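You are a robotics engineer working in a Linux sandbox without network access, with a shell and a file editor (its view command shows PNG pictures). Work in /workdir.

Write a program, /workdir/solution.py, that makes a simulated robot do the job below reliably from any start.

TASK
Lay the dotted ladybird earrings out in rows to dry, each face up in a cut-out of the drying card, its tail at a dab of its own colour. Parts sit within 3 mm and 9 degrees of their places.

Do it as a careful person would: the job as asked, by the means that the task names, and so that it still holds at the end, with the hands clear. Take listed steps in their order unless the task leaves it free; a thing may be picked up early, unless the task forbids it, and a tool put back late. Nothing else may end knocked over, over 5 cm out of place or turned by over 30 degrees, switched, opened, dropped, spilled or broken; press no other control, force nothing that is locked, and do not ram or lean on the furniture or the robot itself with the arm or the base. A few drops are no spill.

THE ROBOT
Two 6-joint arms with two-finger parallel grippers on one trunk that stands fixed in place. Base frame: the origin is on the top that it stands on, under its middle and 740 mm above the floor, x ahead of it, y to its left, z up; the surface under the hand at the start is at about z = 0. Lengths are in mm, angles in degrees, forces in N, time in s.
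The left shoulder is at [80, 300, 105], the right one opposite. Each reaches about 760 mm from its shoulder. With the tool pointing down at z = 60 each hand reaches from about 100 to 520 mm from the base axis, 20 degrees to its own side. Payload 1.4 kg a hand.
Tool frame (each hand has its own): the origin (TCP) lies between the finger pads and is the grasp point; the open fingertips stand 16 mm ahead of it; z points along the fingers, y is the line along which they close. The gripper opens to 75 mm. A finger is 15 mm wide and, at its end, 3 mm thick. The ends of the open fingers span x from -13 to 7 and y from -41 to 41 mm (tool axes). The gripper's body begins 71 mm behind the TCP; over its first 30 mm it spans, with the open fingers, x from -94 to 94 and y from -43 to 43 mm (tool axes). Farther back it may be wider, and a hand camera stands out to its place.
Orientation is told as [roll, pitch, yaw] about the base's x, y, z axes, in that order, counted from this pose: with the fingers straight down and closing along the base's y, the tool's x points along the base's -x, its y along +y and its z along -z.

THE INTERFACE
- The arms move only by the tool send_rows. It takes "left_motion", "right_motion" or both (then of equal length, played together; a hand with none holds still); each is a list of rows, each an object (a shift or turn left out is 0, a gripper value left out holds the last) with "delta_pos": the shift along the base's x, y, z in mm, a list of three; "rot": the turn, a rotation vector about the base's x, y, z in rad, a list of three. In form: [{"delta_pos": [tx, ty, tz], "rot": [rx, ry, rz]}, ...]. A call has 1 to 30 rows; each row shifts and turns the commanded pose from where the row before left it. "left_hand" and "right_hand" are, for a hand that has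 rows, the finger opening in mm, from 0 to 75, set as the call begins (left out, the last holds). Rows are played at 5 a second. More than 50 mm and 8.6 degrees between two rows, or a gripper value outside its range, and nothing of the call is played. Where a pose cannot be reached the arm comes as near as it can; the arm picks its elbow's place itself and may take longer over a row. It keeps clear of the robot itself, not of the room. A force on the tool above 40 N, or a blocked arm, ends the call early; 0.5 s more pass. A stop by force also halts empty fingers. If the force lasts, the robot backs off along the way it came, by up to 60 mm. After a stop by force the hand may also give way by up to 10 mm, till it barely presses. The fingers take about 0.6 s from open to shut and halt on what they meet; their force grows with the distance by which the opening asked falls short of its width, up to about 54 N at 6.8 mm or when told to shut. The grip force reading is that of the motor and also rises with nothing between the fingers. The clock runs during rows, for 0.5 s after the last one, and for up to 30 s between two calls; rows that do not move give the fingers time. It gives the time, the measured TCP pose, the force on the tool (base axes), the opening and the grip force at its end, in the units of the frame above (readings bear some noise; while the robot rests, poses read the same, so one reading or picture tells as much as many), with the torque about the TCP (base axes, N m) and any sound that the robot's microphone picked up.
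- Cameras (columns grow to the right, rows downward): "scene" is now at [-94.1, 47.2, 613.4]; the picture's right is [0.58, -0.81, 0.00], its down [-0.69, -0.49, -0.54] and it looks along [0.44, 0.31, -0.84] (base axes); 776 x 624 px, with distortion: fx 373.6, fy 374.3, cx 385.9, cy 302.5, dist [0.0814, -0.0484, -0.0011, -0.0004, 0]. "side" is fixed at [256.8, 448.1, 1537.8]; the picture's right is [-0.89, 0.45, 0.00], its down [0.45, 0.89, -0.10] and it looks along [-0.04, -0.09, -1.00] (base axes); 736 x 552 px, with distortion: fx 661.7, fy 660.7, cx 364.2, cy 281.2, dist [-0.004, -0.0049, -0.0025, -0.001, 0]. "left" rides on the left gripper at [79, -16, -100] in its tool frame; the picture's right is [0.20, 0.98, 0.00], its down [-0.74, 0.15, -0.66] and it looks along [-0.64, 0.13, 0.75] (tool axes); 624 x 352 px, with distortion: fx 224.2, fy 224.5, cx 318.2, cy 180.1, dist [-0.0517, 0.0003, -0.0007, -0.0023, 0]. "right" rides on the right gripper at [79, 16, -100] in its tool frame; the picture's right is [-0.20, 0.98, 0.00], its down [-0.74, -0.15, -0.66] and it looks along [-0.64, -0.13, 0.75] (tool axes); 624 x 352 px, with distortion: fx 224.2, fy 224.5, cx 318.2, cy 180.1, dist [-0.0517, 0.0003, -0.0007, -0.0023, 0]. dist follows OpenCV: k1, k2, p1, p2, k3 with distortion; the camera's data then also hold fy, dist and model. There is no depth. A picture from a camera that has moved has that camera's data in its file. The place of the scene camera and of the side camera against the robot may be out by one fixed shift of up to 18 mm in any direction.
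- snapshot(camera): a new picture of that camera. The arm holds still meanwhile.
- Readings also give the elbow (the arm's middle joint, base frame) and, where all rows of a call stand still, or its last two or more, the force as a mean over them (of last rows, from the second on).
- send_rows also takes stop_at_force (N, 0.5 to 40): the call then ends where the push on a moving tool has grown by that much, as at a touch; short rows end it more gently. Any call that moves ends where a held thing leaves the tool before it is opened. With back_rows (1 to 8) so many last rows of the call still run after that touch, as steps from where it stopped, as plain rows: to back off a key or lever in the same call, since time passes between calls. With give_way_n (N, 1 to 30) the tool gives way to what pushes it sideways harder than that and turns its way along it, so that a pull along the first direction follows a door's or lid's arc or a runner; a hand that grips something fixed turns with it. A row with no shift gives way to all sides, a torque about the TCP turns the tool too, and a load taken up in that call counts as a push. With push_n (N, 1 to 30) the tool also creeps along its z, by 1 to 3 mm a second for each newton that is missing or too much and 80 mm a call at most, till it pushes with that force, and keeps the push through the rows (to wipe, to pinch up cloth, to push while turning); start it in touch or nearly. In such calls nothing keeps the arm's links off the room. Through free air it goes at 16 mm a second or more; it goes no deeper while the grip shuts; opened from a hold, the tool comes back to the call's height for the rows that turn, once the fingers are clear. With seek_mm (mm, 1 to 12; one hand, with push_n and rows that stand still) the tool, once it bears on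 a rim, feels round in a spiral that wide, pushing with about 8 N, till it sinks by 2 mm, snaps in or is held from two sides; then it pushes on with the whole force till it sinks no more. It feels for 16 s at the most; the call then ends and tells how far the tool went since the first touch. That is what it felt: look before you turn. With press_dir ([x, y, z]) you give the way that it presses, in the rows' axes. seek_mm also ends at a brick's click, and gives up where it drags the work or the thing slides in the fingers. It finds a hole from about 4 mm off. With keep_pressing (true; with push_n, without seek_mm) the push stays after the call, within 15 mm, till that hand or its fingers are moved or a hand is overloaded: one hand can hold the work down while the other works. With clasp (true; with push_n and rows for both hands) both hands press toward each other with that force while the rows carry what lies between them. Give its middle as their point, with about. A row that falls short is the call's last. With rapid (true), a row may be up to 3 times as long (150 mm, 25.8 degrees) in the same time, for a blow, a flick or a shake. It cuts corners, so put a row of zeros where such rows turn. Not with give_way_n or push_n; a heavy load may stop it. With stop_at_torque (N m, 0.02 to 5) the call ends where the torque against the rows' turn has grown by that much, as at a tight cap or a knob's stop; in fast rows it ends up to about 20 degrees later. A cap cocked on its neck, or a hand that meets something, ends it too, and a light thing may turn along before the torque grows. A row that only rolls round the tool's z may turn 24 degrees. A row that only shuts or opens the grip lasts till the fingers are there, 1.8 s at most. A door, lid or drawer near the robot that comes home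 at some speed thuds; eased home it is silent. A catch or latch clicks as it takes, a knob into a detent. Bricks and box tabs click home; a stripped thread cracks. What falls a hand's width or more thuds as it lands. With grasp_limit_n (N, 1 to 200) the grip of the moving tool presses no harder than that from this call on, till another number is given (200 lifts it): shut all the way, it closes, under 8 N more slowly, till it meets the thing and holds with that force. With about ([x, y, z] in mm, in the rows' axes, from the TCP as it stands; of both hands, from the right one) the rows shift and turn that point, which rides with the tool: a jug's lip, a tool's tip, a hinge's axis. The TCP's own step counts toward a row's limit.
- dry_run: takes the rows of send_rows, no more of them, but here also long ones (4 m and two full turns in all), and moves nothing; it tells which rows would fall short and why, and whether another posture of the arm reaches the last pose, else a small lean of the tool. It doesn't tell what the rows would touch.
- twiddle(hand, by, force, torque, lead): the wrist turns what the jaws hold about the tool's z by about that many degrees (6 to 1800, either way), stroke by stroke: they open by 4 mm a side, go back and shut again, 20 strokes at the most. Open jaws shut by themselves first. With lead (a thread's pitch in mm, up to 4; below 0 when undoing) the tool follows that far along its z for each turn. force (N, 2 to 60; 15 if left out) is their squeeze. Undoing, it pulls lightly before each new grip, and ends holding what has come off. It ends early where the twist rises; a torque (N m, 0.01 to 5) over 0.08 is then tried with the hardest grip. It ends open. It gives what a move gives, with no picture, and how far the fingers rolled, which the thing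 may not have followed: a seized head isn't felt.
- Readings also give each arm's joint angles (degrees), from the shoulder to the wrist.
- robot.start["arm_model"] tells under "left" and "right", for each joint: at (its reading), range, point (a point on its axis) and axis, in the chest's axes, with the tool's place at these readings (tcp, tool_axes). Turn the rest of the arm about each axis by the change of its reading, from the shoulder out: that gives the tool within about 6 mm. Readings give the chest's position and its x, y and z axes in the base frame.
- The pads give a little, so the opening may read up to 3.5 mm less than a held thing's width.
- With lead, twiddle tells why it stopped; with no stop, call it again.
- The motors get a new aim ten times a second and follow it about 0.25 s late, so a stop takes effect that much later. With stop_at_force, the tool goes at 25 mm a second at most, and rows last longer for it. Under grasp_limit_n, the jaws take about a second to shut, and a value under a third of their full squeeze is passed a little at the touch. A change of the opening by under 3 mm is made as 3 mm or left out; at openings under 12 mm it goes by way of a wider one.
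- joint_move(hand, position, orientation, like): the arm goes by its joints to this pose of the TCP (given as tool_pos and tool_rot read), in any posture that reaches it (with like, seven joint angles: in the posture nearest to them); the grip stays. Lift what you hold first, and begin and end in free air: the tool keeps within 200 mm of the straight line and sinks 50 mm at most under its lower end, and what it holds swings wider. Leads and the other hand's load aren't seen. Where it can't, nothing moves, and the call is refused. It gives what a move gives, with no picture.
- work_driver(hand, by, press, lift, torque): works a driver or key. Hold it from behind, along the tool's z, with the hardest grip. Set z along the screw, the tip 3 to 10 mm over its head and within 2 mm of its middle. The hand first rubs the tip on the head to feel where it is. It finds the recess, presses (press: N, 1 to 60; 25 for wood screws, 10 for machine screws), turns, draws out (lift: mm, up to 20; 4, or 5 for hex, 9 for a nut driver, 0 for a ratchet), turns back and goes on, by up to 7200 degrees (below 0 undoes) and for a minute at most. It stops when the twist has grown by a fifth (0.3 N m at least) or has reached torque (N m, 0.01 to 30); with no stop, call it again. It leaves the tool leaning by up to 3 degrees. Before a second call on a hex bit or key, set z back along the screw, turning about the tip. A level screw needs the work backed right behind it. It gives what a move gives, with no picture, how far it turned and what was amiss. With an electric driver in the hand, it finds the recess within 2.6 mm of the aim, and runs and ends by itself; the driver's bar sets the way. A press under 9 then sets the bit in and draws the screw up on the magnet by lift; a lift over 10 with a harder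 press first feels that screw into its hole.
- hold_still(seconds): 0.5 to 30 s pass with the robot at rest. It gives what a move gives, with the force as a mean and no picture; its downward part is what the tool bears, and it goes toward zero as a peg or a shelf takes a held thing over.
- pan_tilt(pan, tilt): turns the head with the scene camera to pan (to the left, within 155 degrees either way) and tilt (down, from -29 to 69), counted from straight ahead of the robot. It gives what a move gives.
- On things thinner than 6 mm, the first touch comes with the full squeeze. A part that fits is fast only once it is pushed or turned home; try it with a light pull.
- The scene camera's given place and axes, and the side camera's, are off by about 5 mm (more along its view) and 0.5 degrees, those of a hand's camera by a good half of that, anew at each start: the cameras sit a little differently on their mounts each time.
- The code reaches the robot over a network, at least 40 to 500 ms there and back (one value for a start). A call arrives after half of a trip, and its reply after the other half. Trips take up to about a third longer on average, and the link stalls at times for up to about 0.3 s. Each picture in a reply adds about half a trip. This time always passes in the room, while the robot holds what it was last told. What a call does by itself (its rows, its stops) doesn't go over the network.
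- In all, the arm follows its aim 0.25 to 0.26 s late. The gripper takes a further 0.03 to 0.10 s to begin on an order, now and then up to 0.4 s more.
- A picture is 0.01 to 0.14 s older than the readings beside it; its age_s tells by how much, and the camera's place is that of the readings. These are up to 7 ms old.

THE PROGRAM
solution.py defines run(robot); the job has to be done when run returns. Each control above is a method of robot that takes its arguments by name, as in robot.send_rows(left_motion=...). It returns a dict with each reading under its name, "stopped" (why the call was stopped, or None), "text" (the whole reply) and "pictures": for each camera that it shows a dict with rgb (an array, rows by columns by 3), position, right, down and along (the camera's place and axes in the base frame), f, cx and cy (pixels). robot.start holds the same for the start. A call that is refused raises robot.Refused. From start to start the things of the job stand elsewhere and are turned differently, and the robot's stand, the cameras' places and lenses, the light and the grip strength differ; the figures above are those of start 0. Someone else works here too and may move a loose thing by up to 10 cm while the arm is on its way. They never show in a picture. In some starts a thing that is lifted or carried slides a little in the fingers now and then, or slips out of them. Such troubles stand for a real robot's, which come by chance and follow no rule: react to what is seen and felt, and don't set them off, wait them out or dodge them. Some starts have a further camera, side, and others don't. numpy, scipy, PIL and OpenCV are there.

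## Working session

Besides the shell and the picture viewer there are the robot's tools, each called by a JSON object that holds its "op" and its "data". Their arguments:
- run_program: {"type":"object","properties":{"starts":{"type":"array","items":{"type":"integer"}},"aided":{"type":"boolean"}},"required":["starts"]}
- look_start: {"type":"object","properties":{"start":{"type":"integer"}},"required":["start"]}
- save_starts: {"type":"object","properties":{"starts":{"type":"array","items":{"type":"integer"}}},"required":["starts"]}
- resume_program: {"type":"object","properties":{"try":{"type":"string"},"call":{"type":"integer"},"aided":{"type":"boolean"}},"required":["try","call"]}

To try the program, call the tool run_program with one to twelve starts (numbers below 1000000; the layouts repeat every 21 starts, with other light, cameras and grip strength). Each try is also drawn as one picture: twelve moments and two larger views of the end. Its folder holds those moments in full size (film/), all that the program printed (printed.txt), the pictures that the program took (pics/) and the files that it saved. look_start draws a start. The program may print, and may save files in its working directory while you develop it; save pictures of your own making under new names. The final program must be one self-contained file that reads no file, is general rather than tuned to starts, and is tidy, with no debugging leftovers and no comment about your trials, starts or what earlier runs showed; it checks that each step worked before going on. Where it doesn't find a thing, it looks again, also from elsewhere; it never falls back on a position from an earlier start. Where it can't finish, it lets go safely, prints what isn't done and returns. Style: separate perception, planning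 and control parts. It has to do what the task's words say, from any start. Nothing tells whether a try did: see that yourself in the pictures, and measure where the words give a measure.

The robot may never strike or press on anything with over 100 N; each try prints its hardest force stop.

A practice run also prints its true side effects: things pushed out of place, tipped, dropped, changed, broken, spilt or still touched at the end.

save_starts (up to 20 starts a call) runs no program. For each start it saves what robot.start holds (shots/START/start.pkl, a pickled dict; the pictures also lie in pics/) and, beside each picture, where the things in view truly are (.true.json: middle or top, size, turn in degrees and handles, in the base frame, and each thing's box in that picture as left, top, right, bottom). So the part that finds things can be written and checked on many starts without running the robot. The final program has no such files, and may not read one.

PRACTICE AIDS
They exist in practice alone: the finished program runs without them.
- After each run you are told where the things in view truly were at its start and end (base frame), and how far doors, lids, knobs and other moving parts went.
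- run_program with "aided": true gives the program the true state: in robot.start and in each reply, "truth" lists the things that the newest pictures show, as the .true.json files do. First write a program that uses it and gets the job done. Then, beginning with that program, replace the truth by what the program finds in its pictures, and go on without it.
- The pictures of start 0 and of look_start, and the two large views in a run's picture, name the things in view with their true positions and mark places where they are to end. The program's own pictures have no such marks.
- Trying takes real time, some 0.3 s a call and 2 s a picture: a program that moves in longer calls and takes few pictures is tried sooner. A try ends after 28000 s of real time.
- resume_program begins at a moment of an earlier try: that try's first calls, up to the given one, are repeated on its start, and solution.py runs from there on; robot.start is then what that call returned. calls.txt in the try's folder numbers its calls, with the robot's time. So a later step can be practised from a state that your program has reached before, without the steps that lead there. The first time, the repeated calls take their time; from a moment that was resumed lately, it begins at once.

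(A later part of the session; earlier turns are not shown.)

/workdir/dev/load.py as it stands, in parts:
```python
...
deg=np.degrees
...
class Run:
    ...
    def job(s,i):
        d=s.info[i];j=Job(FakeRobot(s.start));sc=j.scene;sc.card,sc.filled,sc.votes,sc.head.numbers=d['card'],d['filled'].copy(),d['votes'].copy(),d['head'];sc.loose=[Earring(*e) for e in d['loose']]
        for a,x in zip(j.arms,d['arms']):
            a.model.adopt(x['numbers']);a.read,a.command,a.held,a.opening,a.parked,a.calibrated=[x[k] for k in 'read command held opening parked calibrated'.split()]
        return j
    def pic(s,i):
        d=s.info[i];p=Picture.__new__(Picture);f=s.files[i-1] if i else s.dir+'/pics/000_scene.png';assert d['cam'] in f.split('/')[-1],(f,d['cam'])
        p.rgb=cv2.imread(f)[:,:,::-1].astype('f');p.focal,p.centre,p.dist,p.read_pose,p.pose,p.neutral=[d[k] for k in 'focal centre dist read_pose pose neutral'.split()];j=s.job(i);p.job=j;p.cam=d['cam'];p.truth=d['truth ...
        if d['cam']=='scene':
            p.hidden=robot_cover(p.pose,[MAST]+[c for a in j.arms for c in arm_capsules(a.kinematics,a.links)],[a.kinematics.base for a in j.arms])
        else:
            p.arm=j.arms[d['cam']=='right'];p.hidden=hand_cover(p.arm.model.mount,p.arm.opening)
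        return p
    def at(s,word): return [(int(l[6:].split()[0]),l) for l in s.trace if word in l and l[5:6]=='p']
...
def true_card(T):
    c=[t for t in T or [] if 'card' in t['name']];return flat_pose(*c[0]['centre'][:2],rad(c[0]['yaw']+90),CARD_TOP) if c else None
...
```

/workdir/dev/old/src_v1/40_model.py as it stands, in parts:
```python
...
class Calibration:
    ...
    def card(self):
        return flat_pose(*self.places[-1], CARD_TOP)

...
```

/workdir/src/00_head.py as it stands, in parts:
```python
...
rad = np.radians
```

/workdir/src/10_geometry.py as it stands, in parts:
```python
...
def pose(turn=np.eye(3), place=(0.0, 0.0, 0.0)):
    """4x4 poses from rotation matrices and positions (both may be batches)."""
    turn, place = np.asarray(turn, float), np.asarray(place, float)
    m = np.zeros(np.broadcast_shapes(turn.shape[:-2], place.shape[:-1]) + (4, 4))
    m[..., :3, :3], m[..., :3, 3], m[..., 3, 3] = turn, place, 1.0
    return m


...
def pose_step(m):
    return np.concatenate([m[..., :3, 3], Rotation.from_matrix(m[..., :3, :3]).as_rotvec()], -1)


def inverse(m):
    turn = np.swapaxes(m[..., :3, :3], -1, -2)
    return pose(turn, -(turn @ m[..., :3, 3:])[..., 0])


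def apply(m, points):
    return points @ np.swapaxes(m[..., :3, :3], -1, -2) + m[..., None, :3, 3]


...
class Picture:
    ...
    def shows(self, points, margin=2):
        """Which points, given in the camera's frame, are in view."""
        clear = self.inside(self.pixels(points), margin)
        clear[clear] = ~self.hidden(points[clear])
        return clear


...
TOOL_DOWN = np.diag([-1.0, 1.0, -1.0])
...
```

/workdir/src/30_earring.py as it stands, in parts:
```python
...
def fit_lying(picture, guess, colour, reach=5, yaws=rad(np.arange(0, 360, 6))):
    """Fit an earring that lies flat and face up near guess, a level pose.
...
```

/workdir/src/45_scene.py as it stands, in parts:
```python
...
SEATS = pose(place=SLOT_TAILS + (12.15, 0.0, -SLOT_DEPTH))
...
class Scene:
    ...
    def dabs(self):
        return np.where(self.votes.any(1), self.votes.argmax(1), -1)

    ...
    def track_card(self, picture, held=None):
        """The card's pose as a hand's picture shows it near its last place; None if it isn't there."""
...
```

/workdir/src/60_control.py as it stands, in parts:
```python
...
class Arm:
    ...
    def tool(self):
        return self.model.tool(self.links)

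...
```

View /workdir/dev/a.png

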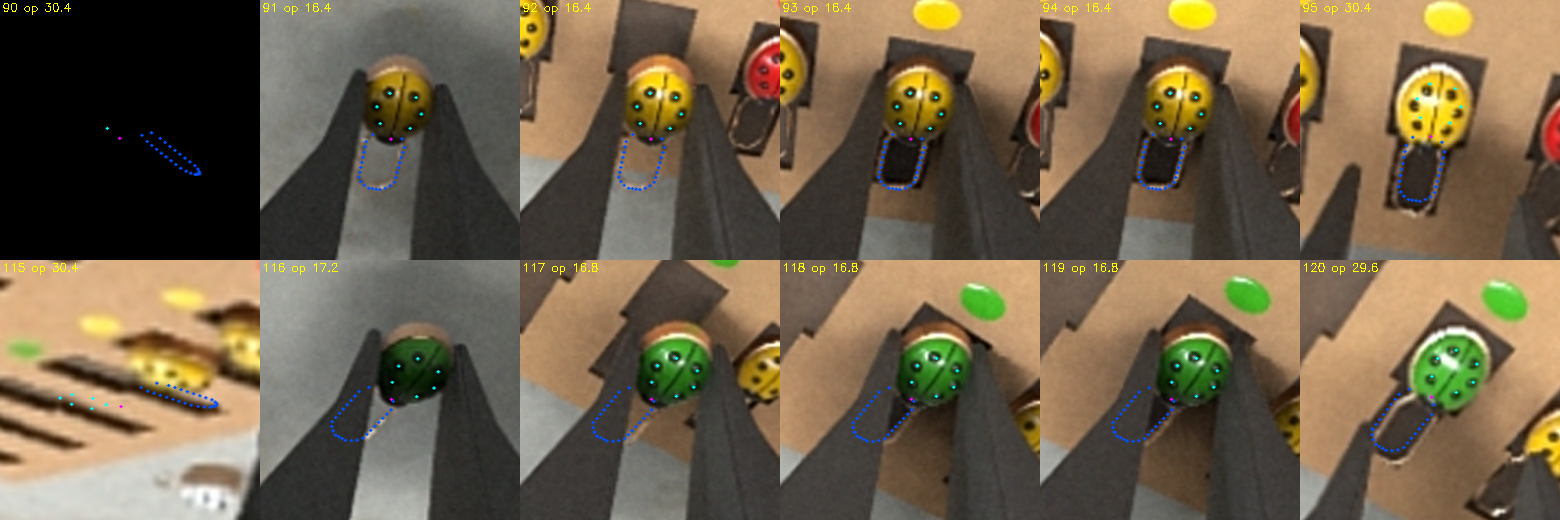

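```bash
cd /workdir; cat > dev/s10.py <<'E'
exec(open('/workdir/dev/load.py').read())
import re as _re
KK=np.array([1,1,1,57.3,57.3,57.3]);out=[]
for d in sorted(glob.glob('/workdir/runs/02[12]_start*')):
    R=Run(d.split('/')[-1]);H={}
    for l in R.log:
        if l[0]=='held':H[l[1]]=(l[2],l[3])
    SL={l[1]:l[2] for l in R.log if l[0]=='settle'}
    cur=None;chk=[];incheck=False
    for l in R.trace:
        if l[5:6]!='p':continue
        i=int(l[6:].split()[0]);w=l[16:].split()
        if not w:continue
        if w[0]=='seat':cur=dict(run=d[-11:],hand=w[1],slot=int(w[-1]),p0=i)
        elif w[0]=='settle' and cur:cur['settle']=SL[int(l[:5])][-1]*KK
        elif w[0]=='!':cur=None
        elif w[0]=='is_seated' and cur:
            cur['p1']=i;cur['ok']=w[2];cur['held']=[H[k] for k in range(cur['p0'],i) if k in H];cur['op']=[R.info[k]['arms'][cur['hand']=='right']['opening'] for k in range(cur['p0'],i)]
            p=R.pic(i);sc=p.job.scene;card=sc.track_card(p);seat=card@SEATS[cur['slot']];f=fit_lying(p,seat,sc.dabs[cur['slot']],4,rad(np.arange(-10,11,5)))
            cur['miss']=None if f is None else (pose_step(inverse(seat)@p.pose@f.seen)*KK)[[0,1,5]];cur['eye']=(inverse(seat)@p.pose)[:3,3]
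            T=[t for k in range(i,max(R.info)+1) if k in R.info for t in R.info[k]['truth'] or [] if 'lady' in t['name'] and 12<t['centre'][2]<18 and k==i]
            T=sorted(T,key=lambda t:np.hypot(*(np.array(t['centre'][:2])-apply(seat,np.array([[11.,0,0]]))[0,:2])))
            cur['true']=(T[0]['centre'][2],T[0]['tilt']) if T else None
            out.append(cur);cur=None
pickle.dump(out,open('/workdir/dev/seats2.pkl','wb'));print(len(out))
E
python3 dev/s10.py; cat > dev/s11.py <<'E'
exec(open('/workdir/dev/load.py').read())
KK=np.array([1,1,1,57.3,57.3,57.3]);S=[s for s in pickle.load(open('/workdir/dev/seats2.pkl','rb')) if s['miss'] is not None]
M=np.array([s['miss'] for s in S]);print('mean',M.mean(0),'sd',M.std(0),'abs pct',np.percentile(np.abs(M),[50,90,99],axis=0))
def gn(s):
    m=inverse(s['held'][-1][0])[:3,:3]@TOOL_DOWN;return np.array([deg(np.arctan2(-m[0,1],m[1,1])),deg(np.arctan2(-m[2,0],m[2,2]))]).round()
for s in S:
    s['d']=np.array([(pose_step(inverse(s['held'][-1][0])@r)*KK)[[0,1,5]] for h,r in s['held'] if r is not None])
    m=s['miss']
    if abs(m[0])>1.0 or abs(m[1])>.9 or abs(m[2])>2.3 or (s['true'] and s['true'][1]>0) or np.abs(np.median(s['d'][-3:],0)/(.4,.4,1.5)).max()>1:print(s['run'],s['p1'],s['slot'],gn(s),'miss',m,'true',s['true'],'settle',s['settle'][[0,1,2,5]],'dheld',np.median(s['d'][-3:],0),'op',s['op'][0],s['op'][-1])
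G=np.array([gn(s) for s in S]);flip=np.abs(G[:,0])>90
for nm,k in (('fwd',~flip),('flip',flip)):
    for p in (-29,-20,-10,0,10,20,29,33):
        q=k&(np.abs(G[:,1]-p)<2.1)
        if q.sum():print(nm,p,q.sum(),M[q].mean(0),M[q].std(0))
D=np.array([np.median(s['d'][-3:],0) for s in S]);E=np.array([s['settle'][[0,1,5]] for s in S])
for k in range(3):
    A=np.c_[np.ones(len(S)),D[:,k],E[:,k]];c=np.linalg.lstsq(A,M[:,k],rcond=None)[0];print(k,c,'res',(M[:,k]-A@c).std(),'sd D',D[:,k].std(),'sd E',E[:,k].std())
for r in sorted({s['run'] for s in S}):
    q=np.array([s['run']==r for s in S]);x=M[q,0]*np.where(flip[q],-1,1);print(r,q.sum(),'%.2f %.2f'%(x.mean(),x.std()),end=' | ')
E
python3 dev/s11.py
```

```text
288
mean [-0.08 -0.04 -0.42] sd [0.47 0.42 0.87] abs pct [[0.3  0.21 0.55]
 [0.84 0.74 1.46]
 [1.29 1.21 3.37]]
/021_start0 35 12 [-26.   0.] miss [-0.2  -1.03 -1.45] true (13.0, 0) settle [ 0.39  0.07  1.36 -0.42] dheld [0.09 0.25 1.78] op 17.2 17.2
/021_start0 131 9 [-1.  0.] miss [-1.22  0.64  0.1 ] true (13.0, 0) settle [-0.33 -0.26  0.61 -0.24] dheld [ 0.28  0.02 -0.5 ] op 16.5 16.5
/021_start0 195 7 [ -0. -10.] miss [-1.48 -1.14 -0.49] true (13.0, 0) settle [-0.01 -0.02  0.66 -0.12] dheld [ 0.14  0.01 -0.24] op 16.4 16.4
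021_start10 27 1 [154.  10.] miss [-0.07  0.43 -1.1 ] true (13.0, 0) settle [-0.28  0.26  0.71 -0.7 ] dheld [ 0.42 -0.04  0.01] op 17.4 17.4
021_start10 47 12 [-13.   0.] miss [-0.43 -0.5  -2.44] true (13.0, 0) settle [-0.19 -0.4   0.14 -0.6 ] dheld [0.05 0.12 1.14] op 16.2 16.2
021_start10 56 13 [-24.  10.] miss [ 0.01 -0.09 -1.31] true (13.0, 0) settle [-0.03 -0.04 -0.15 -0.75] dheld [-0.03  0.11  1.63] op 17.1 17.1
021_start10 129 9 [180.  10.] miss [-0.7   0.49 -1.16] true (13.0, 0) settle [-0.5   0.2   0.5  -0.06] dheld [ 0.42  0.14 -1.2 ] op 16.5 16.5
021_start10 154 5 [ -0. -10.] miss [ 0.39 -0.94 -0.37] true (13.0, 0) settle [0.36 0.13 0.06 0.16] dheld [0.18 0.1  0.01] op 16.5 16.5
021_start10 162 11 [ 0. 10.] miss [ 0.43 -0.04 -0.6 ] true (13.0, 0) settle [ 0.24  0.08  0.52 -0.31] dheld [-0.42  0.02 -0.1 ] op 16.5 16.5
021_start10 181 10 [155.  29.] miss [-0.86  0.54 -3.45] true (13.0, 0) settle [-0.54  0.12  0.16  0.09] dheld [-0.05  0.09 -3.29] op 17.1 16.8
021_start10 190 7 [  0. -10.] miss [-1.39 -0.93 -0.89] true (13.0, 0) settle [-0.18 -0.06  0.51  0.31] dheld [0.08 0.11 0.53] op 16.5 16.5
021_start14 30 12 [-24.   0.] miss [ 0.33  0.11 -0.91] true (13.0, 0) settle [ 0.38  0.04  0.56 -0.07] dheld [0.15 0.22 1.65] op 17.3 17.3
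021_start14 66 0 [  0. -20.] miss [ 0.29 -0.16 -2.06] true (13.0, 0) settle [ 0.15 -0.08  1.41 -0.68] dheld [ 0.21 -0.08 -1.58] op 16.2 16.2
021_start14 108 2 [ -0. -10.] miss [-0.05 -1.14 -0.32] true (13.0, 0) settle [-0.31  0.23  0.97  0.04] dheld [-0.02  0.08  0.06] op 16.5 16.5
021_start14 134 5 [  0. -10.] miss [-0.48 -1.17 -0.66] true (13.0, 0) settle [ 0.28 -0.34 -0.45  0.05] dheld [ 0.21  0.04 -0.06] op 16.5 16.5
021_start14 175 6 [-14. -20.] miss [-0.36  0.09 -2.46] true (13.0, 0) settle [ 0.01  0.22 -0.71  0.03] dheld [ 0.01 -0.05 -0.66] op 16.5 16.5
021_start14 185 7 [  0. -20.] miss [ 0.01 -0.83 -1.39] true (13.0, 0) settle [ 0.15 -0.04 -0.7  -0.18] dheld [ 0.27 -0.09 -1.55] op 16.2 16.2
021_start15 29 13 [-0. 10.] miss [ 0.35  0.37 -0.27] true (13.0, 0) settle [ 0.15  0.19  0.96 -0.3 ] dheld [-0.08 -0.11 -1.52] op 16.6 16.6
021_start15 64 15 [  0. -10.] miss [ 0.78  0.29 -0.52] true (13.0, 0) settle [ 0.12  0.23  0.91 -0.19] dheld [ 0.02 -0.1  -2.05] op 16.3 16.3
021_start15 138 9 [ 0. 20.] miss [ 1.07 -0.45 -0.12] true (13.0, 0) settle [ 0.18 -0.27 -0.9  -0.05] dheld [ 0.03  0.06 -0.05] op 16.3 16.3
021_start15 185 7 [  0. -10.] miss [-0.25  0.07  1.07] true (13.0, 0) settle [ 0.12 -0.01  0.76  0.66] dheld [ 0.05 -0.18 -1.73] op 16.3 16.3
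021_start15 211 10 [ -0. -20.] miss [ 0.97  0.21 -2.97] true (13.0, 0) settle [ 0.05 -0.18  0.98 -0.62] dheld [ 0.06 -0.02 -0.95] op 16.3 16.3
021_start19 60 1 [ -2. -10.] miss [-0.2   0.07 -3.36] true (13.0, 0) settle [ 0.12  0.08  0.83 -0.37] dheld [-0.06 -0.01  0.03] op 16.6 16.6
021_start19 208 3 [-167.   10.] miss [ 0.13  1.29 -1.18] true (13.0, 0) settle [-0.04  0.12  1.41 -0.27] dheld [ 0.37  0.21 -0.22] op 16.2 16.2
021_start19 219 2 [1. 1.] miss [-0.46 -0.27  1.16] true (13.0, 0) settle [-0.15 -0.01  0.34  0.87] dheld [ 0.41  0.06 -0.47] op 16.6 16.6
021_start19 250 15 [  0. -20.] miss [-0.73 -0.29 -1.71] true (13.0, 0) settle [ 0.18 -0.12  1.57 -0.63] dheld [ 0.04 -0.09 -1.5 ] op 16.2 16.2
021_start19 271 5 [167.  10.] miss [ 0.21  0.03 -0.61] true (13.0, 0) settle [ 0.3   0.01 -0.96 -0.28] dheld [ 0.54  0.03 -0.1 ] op 16.2 16.2
021_start19 292 4 [180.  10.] miss [-0.9  -0.92 -0.46] true (13.0, 0) settle [ 0.05 -0.07  1.59  0.39] dheld [ 0.51  0.1  -0.04] op 16.2 16.2
021_start20 179 8 [-180.  -20.] miss [-0.99  0.29 -1.02] true (13.0, 0) settle [-0.39  0.2   0.94 -0.55] dheld [-0.64  0.3  -1.1 ] op 16.3 16.3
/021_start3 140 4 [  0. -10.] miss [ 0.53  1.14 -1.43] true (13.0, 0) settle [ 0.33 -0.08  0.01 -0.93] dheld [0.23 0.12 0.18] op 16.5 16.5
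/021_start4 194 4 [-13.  10.] miss [ 0.32  1.1  -0.11] true (13.0, 0) settle [-0.    0.27  0.01  0.58] dheld [-0.06  0.   -0.15] op 16.4 16.4
/021_start4 277 7 [180.   0.] miss [-0.3   0.15 -0.45] true (13.0, 0) settle [-0.09 -0.03  0.82  0.  ] dheld [-0.44 -0.15  0.13] op 16.4 16.4
/021_start6 29 0 [179. -20.] miss [-1.18  0.01  0.31] true (13.0, 0) settle [-0.32  0.06 -0.18  0.29] dheld [-0.25 -0.05  0.08] op 16.5 16.5
/021_start6 57 1 [ -0. -10.] miss [ 1.17 -0.59 -1.02] true (13.0, 0) settle [ 0.27 -0.39  0.66 -0.24] dheld [-0.06 -0.13 -0.02] op 16.5 16.5
/021_start6 82 12 [-0.  0.] miss [ 1.28 -0.23  0.88] true (13.0, 0) settle [0.08 0.   1.69 0.67] dheld [-0.19 -0.04 -0.09] op 16.5 16.5
/021_start6 99 13 [0. 0.] miss [0.44 1.   0.43] true (13.0, 0) settle [ 0.36 -0.1   1.3   0.04] dheld [-0.17 -0.03 -0.38] op 16.5 16.5
/021_start6 121 2 [-180.    0.] miss [-0.39  0.05 -0.39] true (13.0, 0) settle [-0.18 -0.07  1.46 -0.21] dheld [-0.04 -0.12  1.52] op 16.5 16.5
/021_start6 158 14 [180. -10.] miss [-1.28  0.02  0.38] true (13.0, 0) settle [-0.18 -0.13  1.22  0.15] dheld [-0.11 -0.14  0.92] op 16.5 16.5
/021_start6 210 5 [180.  -0.] miss [-0.15  0.96 -1.68] true (13.0, 0) settle [-0.   -0.1   0.   -0.66] dheld [-0.17 -0.08  0.96] op 16.5 16.5
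/021_start7 110 2 [ 13. -10.] miss [-0.   -1.19  0.18] true (13.0, 0) settle [ 0.01  0.08  0.52 -0.  ] dheld [-0.14 -0.06 -0.42] op 16.3 16.3
/021_start7 129 8 [-26.   0.] miss [-0.79 -0.02 -3.49] true (13.0, 0) settle [-0.12 -0.06  0.51 -0.79] dheld [0.01 0.23 2.26] op 17.3 17.3
/022_start1 43 1 [  0. -20.] miss [0.88 0.38 1.59] true (13.0, 0) settle [-0.06 -0.03 -0.76  0.16] dheld [ 0.11  0.02 -1.75] op 16.3 16.3
/022_start1 79 12 [-0.  0.] miss [ 0.97  1.31 -1.37] true (13.0, 0) settle [0.28 0.37 1.08 0.04] dheld [ 0.05 -0.11 -0.02] op 16.6 16.6
/022_start1 191 4 [  0. -20.] miss [-0.02  0.46 -0.08] true (13.0, 0) settle [-0.08  0.33  0.71  0.05] dheld [0.26 0.01 1.59] op 16.3 16.3
022_start12 135 3 [  0. -29.] miss [-1.24 -0.13  1.05] true (13.0, 0) settle [-0.34 -0.16  0.37  0.58] dheld [-0.05  0.14  0.82] op 16.3 16.3
022_start12 152 2 [  1. -20.] miss [-1.01 -0.11 -0.64] true (13.0, 0) settle [-0.34  0.08 -0.02  0.01] dheld [-0.32 -0.01 -0.7 ] op 16.3 16.3
022_start12 174 5 [ -0. -20.] miss [0.5  1.02 1.1 ] true (13.0, 0) settle [0.24 0.38 0.79 0.2 ] dheld [ 0.25 -0.   -0.87] op 16.3 16.3
022_start12 238 7 [-0. 10.] miss [ 0.56 -0.02 -0.62] true (13.0, 0) settle [ 0.33  0.05  0.47 -0.36] dheld [-0.42  0.05 -0.24] op 16.3 16.3
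022_start14 161 5 [  0. -10.] miss [-0.61 -1.19 -0.29] true (13.0, 0) settle [ 0.09 -0.19 -0.15 -0.1 ] dheld [0.18 0.08 0.26] op 16.5 16.5
022_start14 216 11 [-0. 10.] miss [-0.21 -0.24 -0.32] true (13.0, 0) settle [-0.12 -0.15 -0.83 -0.08] dheld [-0.42  0.07  0.01] op 16.5 16.5
022_start17 33 1 [-180.  -10.] miss [-1.03 -0.18 -1.01] true (13.0, 0) settle [ 0.02  0.15  0.25 -0.24] dheld [-0.06 -0.17  1.1 ] op 16.5 16.2
022_start17 169 10 [-180.   10.] miss [-0.47 -0.18  0.19] true (13.0, 0) settle [ 0.04 -0.2  -0.68 -0.02] dheld [ 0.49 -0.05  0.17] op 16.2 16.2
022_start17 184 7 [154.   0.] miss [-0.24  0.23 -3.26] true (15.0, 5) settle [ 0.32  0.21  0.44 -0.18] dheld [ 0.01 -0.13 -4.03] op 17.4 16.8
022_start18 59 0 [ -0. -20.] miss [-0.81  0.15  0.07] true (13.0, 0) settle [-0.1   0.01  0.36  0.21] dheld [-0.1   0.1   2.45] op 16.4 16.4
022_start18 204 7 [ -0. -20.] miss [-0.63 -1.31 -0.96] true (13.0, 0) settle [-0.34 -0.26  0.39 -0.29] dheld [-0.02  0.05 -0.38] op 16.4 16.4
022_start18 221 10 [-1. -0.] miss [ 1.15 -0.55 -1.22] true (13.0, 0) settle [ 0.34 -0.37  1.09 -0.51] dheld [-0.01  0.02  0.15] op 16.4 16.4
022_start19 58 1 [ -0. -10.] miss [-0.1   0.1  -0.26] true (13.0, 0) settle [0.19 0.04 0.55 0.42] dheld [ 0.05 -0.13 -1.7 ] op 16.6 16.6
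022_start19 96 15 [ -0. -20.] miss [ 0.09 -0.97  0.3 ] true (13.0, 0) settle [ 0.08 -0.03 -0.69  0.33] dheld [0.06 0.11 1.72] op 16.2 16.2
022_start19 125 2 [  0. -20.] miss [ 0.01 -0.   -1.34] true (13.0, 0) settle [ 0.05  0.    0.02 -0.15] dheld [ 0.17 -0.01 -1.77] op 16.2 16.2
022_start19 133 3 [-169.   10.] miss [0.06 0.2  0.18] true (13.0, 0) settle [ 0.02 -0.12  0.74  0.84] dheld [ 0.52  0.24 -0.77] op 16.2 16.2
022_start19 178 4 [-180.   10.] miss [-0.27  0.84 -0.61] true (13.0, 0) settle [ 0.39  0.15 -0.33 -0.69] dheld [ 0.41 -0.03  0.15] op 16.2 16.2
022_start19 227 10 [-168.   21.] miss [-0.54  0.41 -0.59] true (13.0, 0) settle [-0.02  0.21  1.38 -0.37] dheld [ 0.43  0.26 -0.4 ] op 16.2 16.2
/022_start8 65 13 [-180.    0.] miss [ 0.07 -1.13  0.2 ] true (13.0, 0) settle [ 0.3  -0.4   0.91 -0.05] dheld [ 0.16  0.01 -0.43] op 16.3 16.3
/022_start8 122 3 [-0.  0.] miss [ 0.04 -0.21 -0.57] true (13.0, 0) settle [-0.07 -0.16  1.35 -0.4 ] dheld [-0.41  0.04  0.09] op 16.3 16.3
/022_start8 206 8 [-180.  -20.] miss [-0.48 -0.04 -0.21] true (13.0, 0) settle [-0.11  0.19  1.54 -0.39] dheld [-0.65  0.08 -0.61] op 16.3 16.3
/022_start9 95 2 [ 0. -0.] miss [1.32 0.18 0.02] true (15.0, 4) settle [ 0.03 -0.08 -0.01 -0.29] dheld [ 0.16  0.04 -0.08] op 16.4 16.4
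/022_start9 104 8 [167.   1.] miss [ 0.42  0.18 -1.54] true (13.0, 0) settle [ 0.26 -0.05  0.25 -0.74] dheld [ 0.42 -0.19  0.15] op 16.4 16.4
/022_start9 112 9 [-0.  0.] miss [-0.46 -1.17 -0.42] true (13.0, 0) settle [-0.28  0.17  0.95 -0.88] dheld [0.13 0.05 0.06] op 16.4 16.4
/022_start9 120 4 [25. -0.] miss [0.57 0.07 3.91] true (15.0, 5) settle [ 0.35 -0.05 -0.33 -0.17] dheld [0.09 0.07 4.17] op 17.2 16.8
fwd -29 1 [-1.24 -0.13  1.05] [0. 0. 0.]
fwd -20 17 [-0.18 -0.08 -0.85] [0.59 0.57 1.24]
fwd -10 51 [-0.06 -0.2  -0.76] [0.51 0.47 0.86]
fwd 0 82 [ 0.02 -0.03 -0.33] [0.44 0.38 0.93]
fwd 10 25 [ 0.1  -0.01 -0.22] [0.25 0.35 0.42]
fwd 20 11 [ 0.41 -0.   -0.03] [0.36 0.24 0.38]
fwd 29 2 [ 0.64 -0.33  0.22] [0.03 0.42 0.81]
fwd 33 1 [-0.12  0.27 -0.6 ] [0. 0. 0.]
flip -29 1 [ 0.16 -0.1   1.5 ] [0. 0. 0.]
flip -20 3 [-0.89  0.09 -0.31] [0.3  0.15 0.55]
flip -10 11 [-0.37 -0.08 -0.2 ] [0.48 0.32 0.5 ]
flip 0 39 [-0.13 -0.02 -0.26] [0.35 0.39 0.85]
flip 10 29 [-0.28  0.12 -0.48] [0.38 0.53 0.68]
flip 20 9 [-0.37  0.04 -0.52] [0.36 0.25 0.43]
flip 29 3 [-0.46  0.05 -1.31] [0.34 0.36 1.59]
flip 33 3 [-0.39  0.01 -0.07] [0.21 0.27 0.64]
0 [-0.1  -0.15  1.04] res 0.41014872705531713 sd D 0.19783635752180506 sd E 0.22446212617866446
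1 [-0.03 -0.46  1.05] res 0.3756294773813441 sd D 0.09632782114044999 sd E 0.18407533340036844
2 [-0.33  0.28  1.34] res 0.6970420290911482 sd D 0.7503477341692668 sd E 0.36312237258142166
/021_start0 16 -0.11 0.64 | /021_start3 16 -0.18 0.39 | /021_start4 16 0.10 0.31 | /021_start6 16 0.52 0.52 | /021_start7 16 -0.04 0.35 | /022_start1 16 0.26 0.36 | /022_start8 16 0.18 0.33 | /022_start9 16 0.04 0.50 | 021_start10 16 -0.04 0.52 | 021_start14 16 -0.11 0.26 | 021_start15 16 0.44 0.35 | 021_start19 15 -0.07 0.38 | 021_start20 16 0.17 0.45 | 022_start12 16 0.15 0.54 | 022_start14 16 -0.19 0.28 | 022_start17 17 0.34 0.34 | 022_start18 16 0.23 0.58 | 022_start19 16 0.04 0.26 | 
```

```bash
cd /workdir; cat > dev/s12.py <<'E'
exec(open('/workdir/dev/load.py').read())
KK=np.array([1,1,1,57.3,57.3,57.3]);out=[]
for d in sys.argv[2:]:
    try:R=Run(d.split('/')[-1])
    except Exception as e:continue
    I=[i for i,l in R.at('is_seated')];C=[i for i,l in R.at('check_card')]
    if not C:continue
    nxt=[i for i,l in R.at(' pick ') if i>C[0]];end=nxt[0] if nxt else 10**6
    tr={}
    for i in sorted(set(i for i in I if i<end)):
        p=R.pic(i);sc=p.job.scene;card=sc.track_card(p)
        if card is None:continue
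        for slot in range(16):
            seat=card@SEATS[slot];eye=(inverse(seat)@p.pose)[:3,3]
            if np.linalg.norm(eye)>260 or not p.shows(apply(inverse(p.pose)@seat,np.array([[0,0,7.],[30,0,0]])),8).all():continue
            if not sc.filled[slot] and (i>C[0] or np.linalg.norm(p.arm.tool[:2,3]-seat[:2,3])>25):continue
            f=fit_lying(p,seat,sc.dabs[slot],3,rad([-5,0,5]))
            T=[t for t in p.truth or [] if 'lady' in t['name'] and 12<t['centre'][2]<18]
            c=true_card(p.truth)
            T=[t for t in T if c is not None and np.hypot(*(np.array(t['centre'][:2])-apply(c@SEATS[slot],np.array([[11.,0,0]]))[0,:2]))<9]
            if T:tr[slot]=(T[0]['centre'][2],T[0]['tilt'])
            out.append(dict(run=d.split('/')[-1],i=i,slot=slot,check=i>C[0],eye=eye,rel=None if f is None else inverse(seat)@p.pose@f.seen,score=f and (f.pattern,f.score),tr=tr))
pickle.dump(out,open('/workdir/dev/sight%s.pkl'%sys.argv[1],'wb'));print(len(out))
E
export OMP_NUM_THREADS=1 OPENBLAS_NUM_THREADS=1; (python3 dev/s12.py a runs/018_* runs/022_* & python3 dev/s12.py b runs/019_* runs/021_* runs/017_*; wait) 2>&1 | tail -5
cat > dev/s13.py <<'E'
exec(open('/workdir/dev/load.py').read())
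S=sum((pickle.load(open('/workdir/dev/sight%s.pkl'%k,'rb')) for k in 'ab'),[]);G={}
for s in S:G.setdefault((s['run'],s['slot']),[]).append(s)
print('none',np.mean([s['rel'] is None for s in S]))
def height(L,pt,w=(1,1)):
    P=np.array([apply(s['rel'],pt[None])[0] for s in L]);E=np.array([s['eye'] for s in L]);D=((P-E)/(E-P)[:,2:])[:,:2]*w;P=P[:,:2]*w
    D=D-D.mean(0);return (D*(P-P.mean(0))).sum()/max((D*D).sum(),1e-6),np.sqrt((D*D).sum())
for nm,sel in (('all',lambda s:True),('check',lambda s:s['check'])):
  for w in ((1,1),(0,1)):
    rows=[]
    for k,L in G.items():
        t=L[0]['tr'].get(k[1]);L=[s for s in L if s['rel'] is not None and sel(s) and np.linalg.norm(s['eye'])<220]
        if len(L)>1 and t:rows.append((*height(L,np.array([28,0,.6]),np.array(w)),*height(L,np.array([-5,0,7]),np.array(w))[:1],len(L),t[1],t[0]))
    r=np.array(rows);ok=r[:,4]==0;print(nm,w,len(r),'baseline pct',np.percentile(r[:,1],[5,25,50,90]))
    for b in (.3,.6):q=ok&(r[:,1]>b);print('   flat n',q.sum(),'h',np.percentile(r[q,0],[0,1,10,50,90,99,100]),'tail',np.percentile(r[q,2],[0,1,50,99,100]))
    print('   tilted',r[~ok][:,:5].round(1).tolist())
E
python3 dev/s13.py
```

```text
1316
2045
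none 0.002975304968759298
all (1, 1) 376 baseline pct [0.53 0.87 1.16 1.77]
   flat n 368 h [-1.64 -0.88 -0.4  -0.1   0.59  2.42  2.72] tail [-1.02 -0.64  0.16  0.5   0.62]
   flat n 345 h [-1.24 -0.78 -0.38 -0.09  0.61  2.43  2.72] tail [-0.73 -0.56  0.16  0.49  0.56]
   tilted [[1.3, 1.7, 0.8, 7.0, 4.0], [1.5, 1.8, 0.9, 8.0, 4.0], [2.1, 0.4, 0.3, 2.0, 5.0], [1.7, 1.0, 0.6, 6.0, 4.0], [1.5, 1.3, 0.4, 8.0, 5.0]]
all (0, 1) 376 baseline pct [0.32 0.59 0.82 1.36]
   flat n 356 h [-1.95 -1.32 -0.82 -0.41  0.93  3.19  3.96] tail [-1.46 -1.19  0.1   0.55  0.74]
   flat n 274 h [-1.6  -1.16 -0.78 -0.41  0.94  3.14  3.2 ] tail [-0.93 -0.76  0.12  0.52  0.64]
   tilted [[1.8, 1.0, 0.6, 7.0, 4.0], [1.9, 1.2, 0.5, 8.0, 4.0], [2.7, 0.4, 0.0, 2.0, 5.0], [1.7, 1.0, 0.6, 6.0, 4.0], [1.5, 1.3, 0.3, 8.0, 5.0]]
check (1, 1) 334 baseline pct [0.21 0.37 0.56 0.91]
   flat n 287 h [-2.06 -1.43 -0.76 -0.3   0.11  2.41  5.44] tail [-1.31 -0.91  0.04  0.57  0.8 ]
   flat n 138 h [-1.01 -0.96 -0.64 -0.29 -0.01  1.64  2.24] tail [-0.91 -0.74  0.07  0.52  0.54]
   tilted [[1.8, 0.6, 0.7, 2.0, 4.0], [1.8, 0.6, 0.6, 3.0, 4.0], [1.8, 0.9, 0.6, 4.0, 4.0], [1.4, 1.1, 0.4, 5.0, 5.0]]
check (0, 1) 334 baseline pct [0.09 0.31 0.41 0.76]
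   flat n 251 h [-2.06 -1.56 -1.01 -0.56  0.09  3.06  5.44] tail [-1.5  -1.29 -0.01  0.58  0.6 ]
   flat n 95 h [-1.01 -0.99 -0.8  -0.52 -0.21  1.87  2.38] tail [-0.9  -0.88 -0.01  0.49  0.59]
   tilted [[1.8, 0.6, 0.7, 2.0, 4.0], [1.9, 0.6, 0.5, 3.0, 4.0], [1.9, 0.8, 0.5, 4.0, 4.0], [1.4, 1.1, 0.3, 5.0, 5.0]]
```

```bash
cd /workdir; cat >> dev/s13.py <<'E'
KK=np.array([1,1,1,57.3,57.3,57.3]);n=0;by={}
for k,L in G.items():
    t=L[0]['tr'].get(k[1]);L=[s for s in L if s['rel'] is not None and np.linalg.norm(s['eye'])<220]
    if len(L)>1 and t:
        h,b=height(L,np.array([28,0,.6]),np.array((1,1)))
        if h>.8 and t[1]==0:
            by.setdefault(k[0],[]).append((k[1],round(h,1),t[0]))
            if k[0][:3]>'020' and n<6:
                n+=1;print(k,t,'h %.1f b %.1f'%(h,b))
                for s in L:print('     ',s['i'],s['eye'].round(),(pose_step(s['rel'])*KK)[[0,1,5]],np.round(s['score'],2))
print({k:len(v) for k,v in by.items()})
E
python3 dev/s13.py | tail -n +18
```

```text
('022_start12', 0) (13.0, 0) h 1.8 b 1.0
      102 [-99.   8. 148.] [ 0.23 -0.19 -1.31] [0.85 1.61]
      135 [-127. -122.  110.] [0.19 0.26 4.24] [0.69 1.33]
      152 [-115.  -87.  130.] [ 0.46  0.11 -1.55] [0.76 1.41]
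      266 [-108.  -95.  165.] [ 0.6   0.03 -1.81] [0.75 1.4 ]
('022_start14', 0) (13.0, 0) h 1.9 b 0.7
      70 [-99. -19. 143.] [ 0.02  0.01 -0.98] [0.83 1.6 ]
      120 [-98. -89. 142.] [ 0.04  0.17 -1.28] [0.82 1.53]
      133 [-100. -123.  142.] [-0.09  0.38  3.84] [0.75 1.45]
      217 [-53. -85. 163.] [ 0.    0.01 -0.79] [0.83 1.55]
      221 [ -75. -105.  163.] [ 0.05  0.22 -1.4 ] [0.82 1.5 ]
('022_start14', 3) (13.0, 0) h 1.6 b 1.4
      133 [-100.  -15.  142.] [-0.03 -0.49 -1.21] [0.89 1.57]
      161 [-98. -89. 143.] [-0.01 -0.36 -0.88] [0.87 1.41]
      170 [-98. -52. 142.] [-0.01 -0.47 -1.11] [0.86 1.49]
      192 [-117. -134.  124.] [-0.45 -0.09  5.02] [0.81 1.34]
      203 [-113. -126.  123.] [-0.45 -0.18  4.9 ] [0.8  1.29]
      217 [-53.  23. 163.] [-0.17 -0.26 -0.1 ] [0.93 1.78]
      218 [-27. -61. 162.] [-0.23 -0.41 -0.06] [0.92 1.64]
      222 [-70. -37. 179.] [-0.2  -0.4   0.12] [0.89 1.59]
('022_start18', 14) (13.0, 0) h 0.9 b 1.7
      112 [ 59.  15. 171.] [-0.91 -0.53  0.17] [0.89 1.62]
      195 [-96. 125. 139.] [-0.27 -1.09 -2.73] [0.81 1.52]
      221 [-78. 128. 159.] [-0.63 -0.85 -3.51] [0.86 1.6 ]
      240 [106.  78. 175.] [-0.82 -0.74  1.2 ] [0.9  1.83]
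      241 [ 86.   1. 177.] [-0.96 -0.45 -0.37] [0.93 1.87]
      242 [ 68. -72. 178.] [-0.68 -0.54 -0.4 ] [0.91 1.73]
      245 [ 11.   1. 179.] [-0.85 -0.47 -0.03] [0.96 1.9 ]
('022_start9', 1) (13.0, 0) h 1.4 b 0.8
      27 [-77. -15. 151.] [-0.15  0.01  0.85] [0.86 1.68]
      46 [-104.   20.  123.] [-0.   -0.02  1.53] [0.83 1.57]
      87 [-77. -86. 152.] [-0.06  0.25  4.13] [0.81 1.58]
      112 [-154.  -13.  154.] [ 0.16 -0.14 -1.85] [0.66 1.29]
      172 [-40. -15. 174.] [-0.15  0.14  0.19] [0.83 1.65]
('022_start9', 0) (13.0, 0) h 1.1 b 0.8
      46 [-104.  -16.  123.] [-0.7  -0.07  0.33] [0.86 1.61]
      87 [ -77. -122.  152.] [-0.71  0.13 -0.7 ] [0.8  1.56]
      95 [-75. -88. 153.] [-0.7   0.02 -0.17] [0.83 1.6 ]
      172 [-40. -51. 174.] [-0.73 -0.03  0.13] [0.85 1.56]
      173 [ -65. -133.  157.] [-0.78  0.36  4.16] [0.76 1.48]
{'018_start11': 2, '018_start13': 2, '018_start2': 1, '018_start5': 2, '022_start12': 1, '022_start14': 2, '022_start18': 1, '022_start9': 2, '021_start0': 3, '021_start10': 2, '021_start14': 2, '021_start15': 1, '021_start7': 3}
```

```bash
cd /workdir; cat > dev/s14.py <<'E'
exec(open('/workdir/dev/s13.py').read().split("for nm,sel")[0])
own={}
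for k,L in G.items():own[k]=min(s['i'] for s in L)
for lat in (.3,.45):
 for nm,sel in (('all',lambda s,k:True),('own+check',lambda s,k:s['check'] or s['i']==own[k])):
  for pt in (28,14):
    rows=[]
    for k,L in G.items():
        t=L[0]['tr'].get(k[1]);L=[s for s in L if s['rel'] is not None and sel(s,k) and np.linalg.norm(s['eye'])<230 and abs(s['eye'][1]/s['eye'][2])<lat and abs(s['eye'][0]/s['eye'][2])<.9]
        if t:rows.append((*(height(L,np.array([pt,0,.6]),np.array((1,1))) if len(L)>1 else (0,0)),len(L),t[1]))
    r=np.array(rows);ok=r[:,3]==0;q=ok&(r[:,1]>.3);print(lat,nm,pt,'base',np.percentile(r[:,1],[5,25,50,90]),'n',q.sum(),'h',np.percentile(r[q,0],[1,50,90,99,100]),'tilted',r[~ok][:,:2].round(1).tolist())
E
python3 dev/s14.py
```

```text
none 0.002975304968759298
0.3 all 28 base [0.   0.24 0.49 0.91] n 259 h [-1.46  0.03  0.33  0.77  1.2 ] tilted [[1.2, 0.2], [1.5, 0.8], [0.0, 0.0], [1.2, 0.4], [1.7, 0.1]]
0.3 all 14 base [0.   0.23 0.48 0.91] n 260 h [-0.86  0.06  0.35  0.67  0.77] tilted [[0.7, 0.2], [1.3, 0.8], [0.0, 0.0], [1.0, 0.4], [1.6, 0.1]]
0.3 own+check 28 base [0.   0.14 0.35 0.74] n 217 h [-1.66  0.03  0.33  0.66  0.68] tilted [[0.0, 0.0], [1.8, 0.4], [0.0, 0.0], [1.2, 0.4], [1.7, 0.1]]
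0.3 own+check 14 base [0.   0.14 0.35 0.74] n 217 h [-0.99  0.05  0.34  0.61  0.77] tilted [[0.0, 0.0], [1.4, 0.4], [0.0, 0.0], [1.0, 0.4], [1.6, 0.1]]
0.45 all 28 base [0.14 0.48 0.7  1.15] n 328 h [-1.48 -0.05  0.28  0.61  1.2 ] tilted [[1.3, 1.0], [1.5, 0.8], [2.1, 0.4], [1.2, 0.5], [1.5, 0.4]]
0.45 all 14 base [0.14 0.47 0.7  1.14] n 327 h [-0.85  0.02  0.27  0.55  0.7 ] tilted [[1.2, 1.0], [1.3, 0.8], [1.3, 0.4], [1.0, 0.5], [1.1, 0.4]]
0.45 own+check 28 base [0.   0.34 0.54 0.88] n 293 h [-1.59 -0.06  0.28  0.69  0.85] tilted [[1.4, 0.2], [1.8, 0.4], [2.1, 0.4], [1.2, 0.5], [1.5, 0.4]]
0.45 own+check 14 base [0.   0.34 0.54 0.88] n 295 h [-0.88  0.01  0.28  0.57  0.77] tilted [[1.4, 0.2], [1.4, 0.4], [1.3, 0.4], [1.0, 0.5], [1.1, 0.4]]
```

```bash
cd /workdir; awk '$1>=715 && $1<=770' runs/022_start12/trace.txt | cut -c1-190; awk '$1>=225 && $1<=346' runs/022_start12/trace.txt | grep -v "card (\|survey\|look_round" | cut -c1-170; awk '$1>=660 && $1<=730' runs/022_start17/trace.txt | grep -v "card (\|survey\|look_round\|-> True" | cut -c1-170; cat > dev/u8.py <<'E'
exec(open('/workdir/dev/load.py').read())
R=Run('022_start12');KK=np.array([1,1,1,57.3,57.3,57.3])
for l in R.log:
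    if l[0]=='settle' and 760<l[1]<770:print(np.array(l[2])*KK)
E
python3 dev/u8.py
```

```text
 717 p203  1043s    settle 1 [-1.22 -0.26  0.72  0.09  0.26  0.23] [ 0.26 -0.34  0.45  0.1  -0.1   0.08]
 720 p204  1046s    is_seated -> True 0.1s
 720 p204  1046s   inspect white(362 40 0 0°) h0
 723 p205  1051s    find_earring -> True white(362 40 0 35°)c h0 0.3s
 723 p205  1051s   transfer -> T[left g(-167,10) cost 3.2 slot 7 spot False] 0.1s
 726 p206  1056s   find_earring -> True white(361 40 0 34°)c h0 0.2s
 726 p206  1056s   pick left white(361 40 0 34°) h1 (0 0 17 13°)
 728 p206  1058s    settle 0 [ 0.51  0.84  1.36 -0.48 -0.57  0.27] [ 0.51  0.84  1.36 -0.48 -0.57  0.27]
 734 p208  1065s   seat left white(361 40 0 34°) h1 7
 768 p224  1090s    settle 14 [-1.1  -2.92  2.03 -0.18  0.06 -0.48] [-0.88 -0.93  0.73  2.3  -2.81  0.81]
 768 p224  1090s    ! seat Setback("the earring doesn't come to its cut-out")
 768 p224  1090s   empty_hand left white(361 40 0 34°) h2
 226 p 62   376s   find_earring -> True red(199 397 0 87°)c h4 0.3s
 226 p 62   376s   pick left red(199 397 0 87°) h5 (0 0 17 180°)
 234 p 62   385s    settle 6 [-5.42  6.97  4.5   1.07  1.17  0.15] [-4.13  4.18  4.68  0.66  0.74 -0.18]
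 242 p 63   394s    settle 2 [ 0.38  1.15 -3.47  0.34  0.61  0.11] [-0.21  0.51 -2.37  0.17  0.52  0.03]
 250 p 65   404s    held change None
 250 p 65   404s   seat left red(199 397 0 87°) h5 0
 253 p 66   409s    held change None
 253 p 66   409s    ! seat Setback('the earring has slid in the fingers')
 253 p 66   409s   empty_hand left red(199 397 0 87°) h6
 262 p 69   420s    put_down left red(199 397 0 87°) h6 (200 400 0 144°)
 280 p 72   457s   inspect red(194 395 0 144°) h6
 285 p 73   470s    find_earring -> True red(188 399 0 143°)c h6 0.4s
 285 p 73   470s   transfer -> T[left g(-0,-10) cost 2.9 slot 0 spot False] 0.1s
 288 p 74   477s   find_earring -> True red(187 400 0 142°)c h6 0.2s
 288 p 74   477s   pick left red(187 400 0 142°) h7 (0 0 17 180°)
 296 p 74   487s    settle 6 [ 0.3   5.02  1.71  1.29 -0.12  0.  ] [ 0.43  4.31  1.38  2.19 -0.3  -0.03]
 303 p 75   495s    settle 1 [ 2.54 -0.44 -1.49  0.02 -0.49  0.13] [-0.83 -1.27  1.27 -0.68  0.66 -0.48]
 309 p 76   503s    ! pick Setback("the fingers don't come to the earring's middle")
 309 p 76   503s   empty_hand left red(187 400 0 142°) h8
 320 p 79   523s   inspect red(187 400 0 142°) h8
 325 p 80   537s    find_earring -> True red(187 401 0 138°)c h8 0.2s
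 325 p 80   537s   transfer -> T[left g(-13,-10) cost 3.6 slot 0 spot False] 0.1s
 328 p 81   544s   find_earring -> True red(187 401 0 137°)c h8 0.3s
 328 p 81   544s   pick left red(187 401 0 137°) h9 (0 -0 17 167°)
 335 p 81   552s    settle 5 [ 1.45  5.18  3.2   1.2  -0.24 -0.17] [ 0.23  1.64  3.1   0.74 -0.03  0.15]
 341 p 82   558s    settle 0 [ 0.39 -0.91 -2.32  0.06 -0.15  0.1 ] [ 0.39 -0.91 -2.32  0.06 -0.15  0.1 ]
 345 p 83   563s    ! pick Setback("the fingers didn't close on the earring")
 345 p 83   563s   empty_hand left red(187 401 0 137°) h10
 667 p203   875s   is_seated -> False 0.0s
 679 p207   887s  lay_out 0
 679 p207   887s  lay_out 1
 679 p207   887s  lay_out 2
 679 p207   887s  lay_out 3
 679 p207   887s   inspect white(176 368 10 176°) h0
 682 p208   890s    is_seated -> False 0.1s
 682 p208   890s   transfer -> T[left g(154,-0) cost 10.4 slot None spot (180 460 0 0°)] 0.4s
 685 p209   896s   pick left white(175 369 10 173°) h1 (0 0 16 -26°)
 689 p209   901s    settle 2 [ 2.67  2.52 -0.83  0.41 -0.36  0.1 ] [-0.06  1.27 -0.68 -0.17  0.15 -0.45]
 695 p211   908s    held change [ 0.64 -0.49 -0.    0.    0.   -1.68]
 695 p211   908s   put_down left white(175 369 10 173°) h1 (180 460 0 0°)
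 704 p211   925s   inspect white(176 457 0 -0°) h1
 707 p212   927s   transfer -> T[left g(154,-0) cost 4.1 slot 7 spot False] 0.1s
 710 p213   930s   pick left white(176 458 0 -3°) h2 (0 0 16 -26°)
 714 p213   934s    settle 2 [-1.32 -2.29 -1.22 -0.47  0.11  0.04] [-0.19 -1.16  0.12  0.14 -0.04 -0.09]
 720 p215   941s   seat left white(176 458 0 -3°) h2 7
[[-1.1  -2.92  2.03 -0.18  0.06 -0.48]
 [-0.01  0.25 -0.03  0.54 -0.56  1.24]
 [-0.96 -1.    0.07  0.55 -0.5   0.7 ]
 [-1.15 -1.14  0.7   0.66 -0.96  1.  ]
 [-1.38 -0.64 -1.46  1.33 -1.03  0.73]
 [-0.81 -1.01 -0.6   1.69 -1.66  0.35]
 [-0.88 -0.99 -0.23  1.67 -1.82  0.62]
 [-0.31 -0.53  0.34  1.73 -2.18  1.02]
 [-0.71 -0.99  0.42  2.07 -2.15 -0.  ]
 [-0.87 -0.6   0.75  1.95 -2.34  0.81]
 [-1.64 -1.24 -0.28  2.28 -2.31  0.27]
 [-1.72 -1.8   0.73  2.48 -2.93  0.21]
 [-3.7  -3.44 -0.52  2.22 -2.11 -0.48]
 [-1.87 -1.86 -0.46  2.21 -2.13 -0.01]
 [-0.88 -0.93  0.73  2.3  -2.81  0.81]]
```

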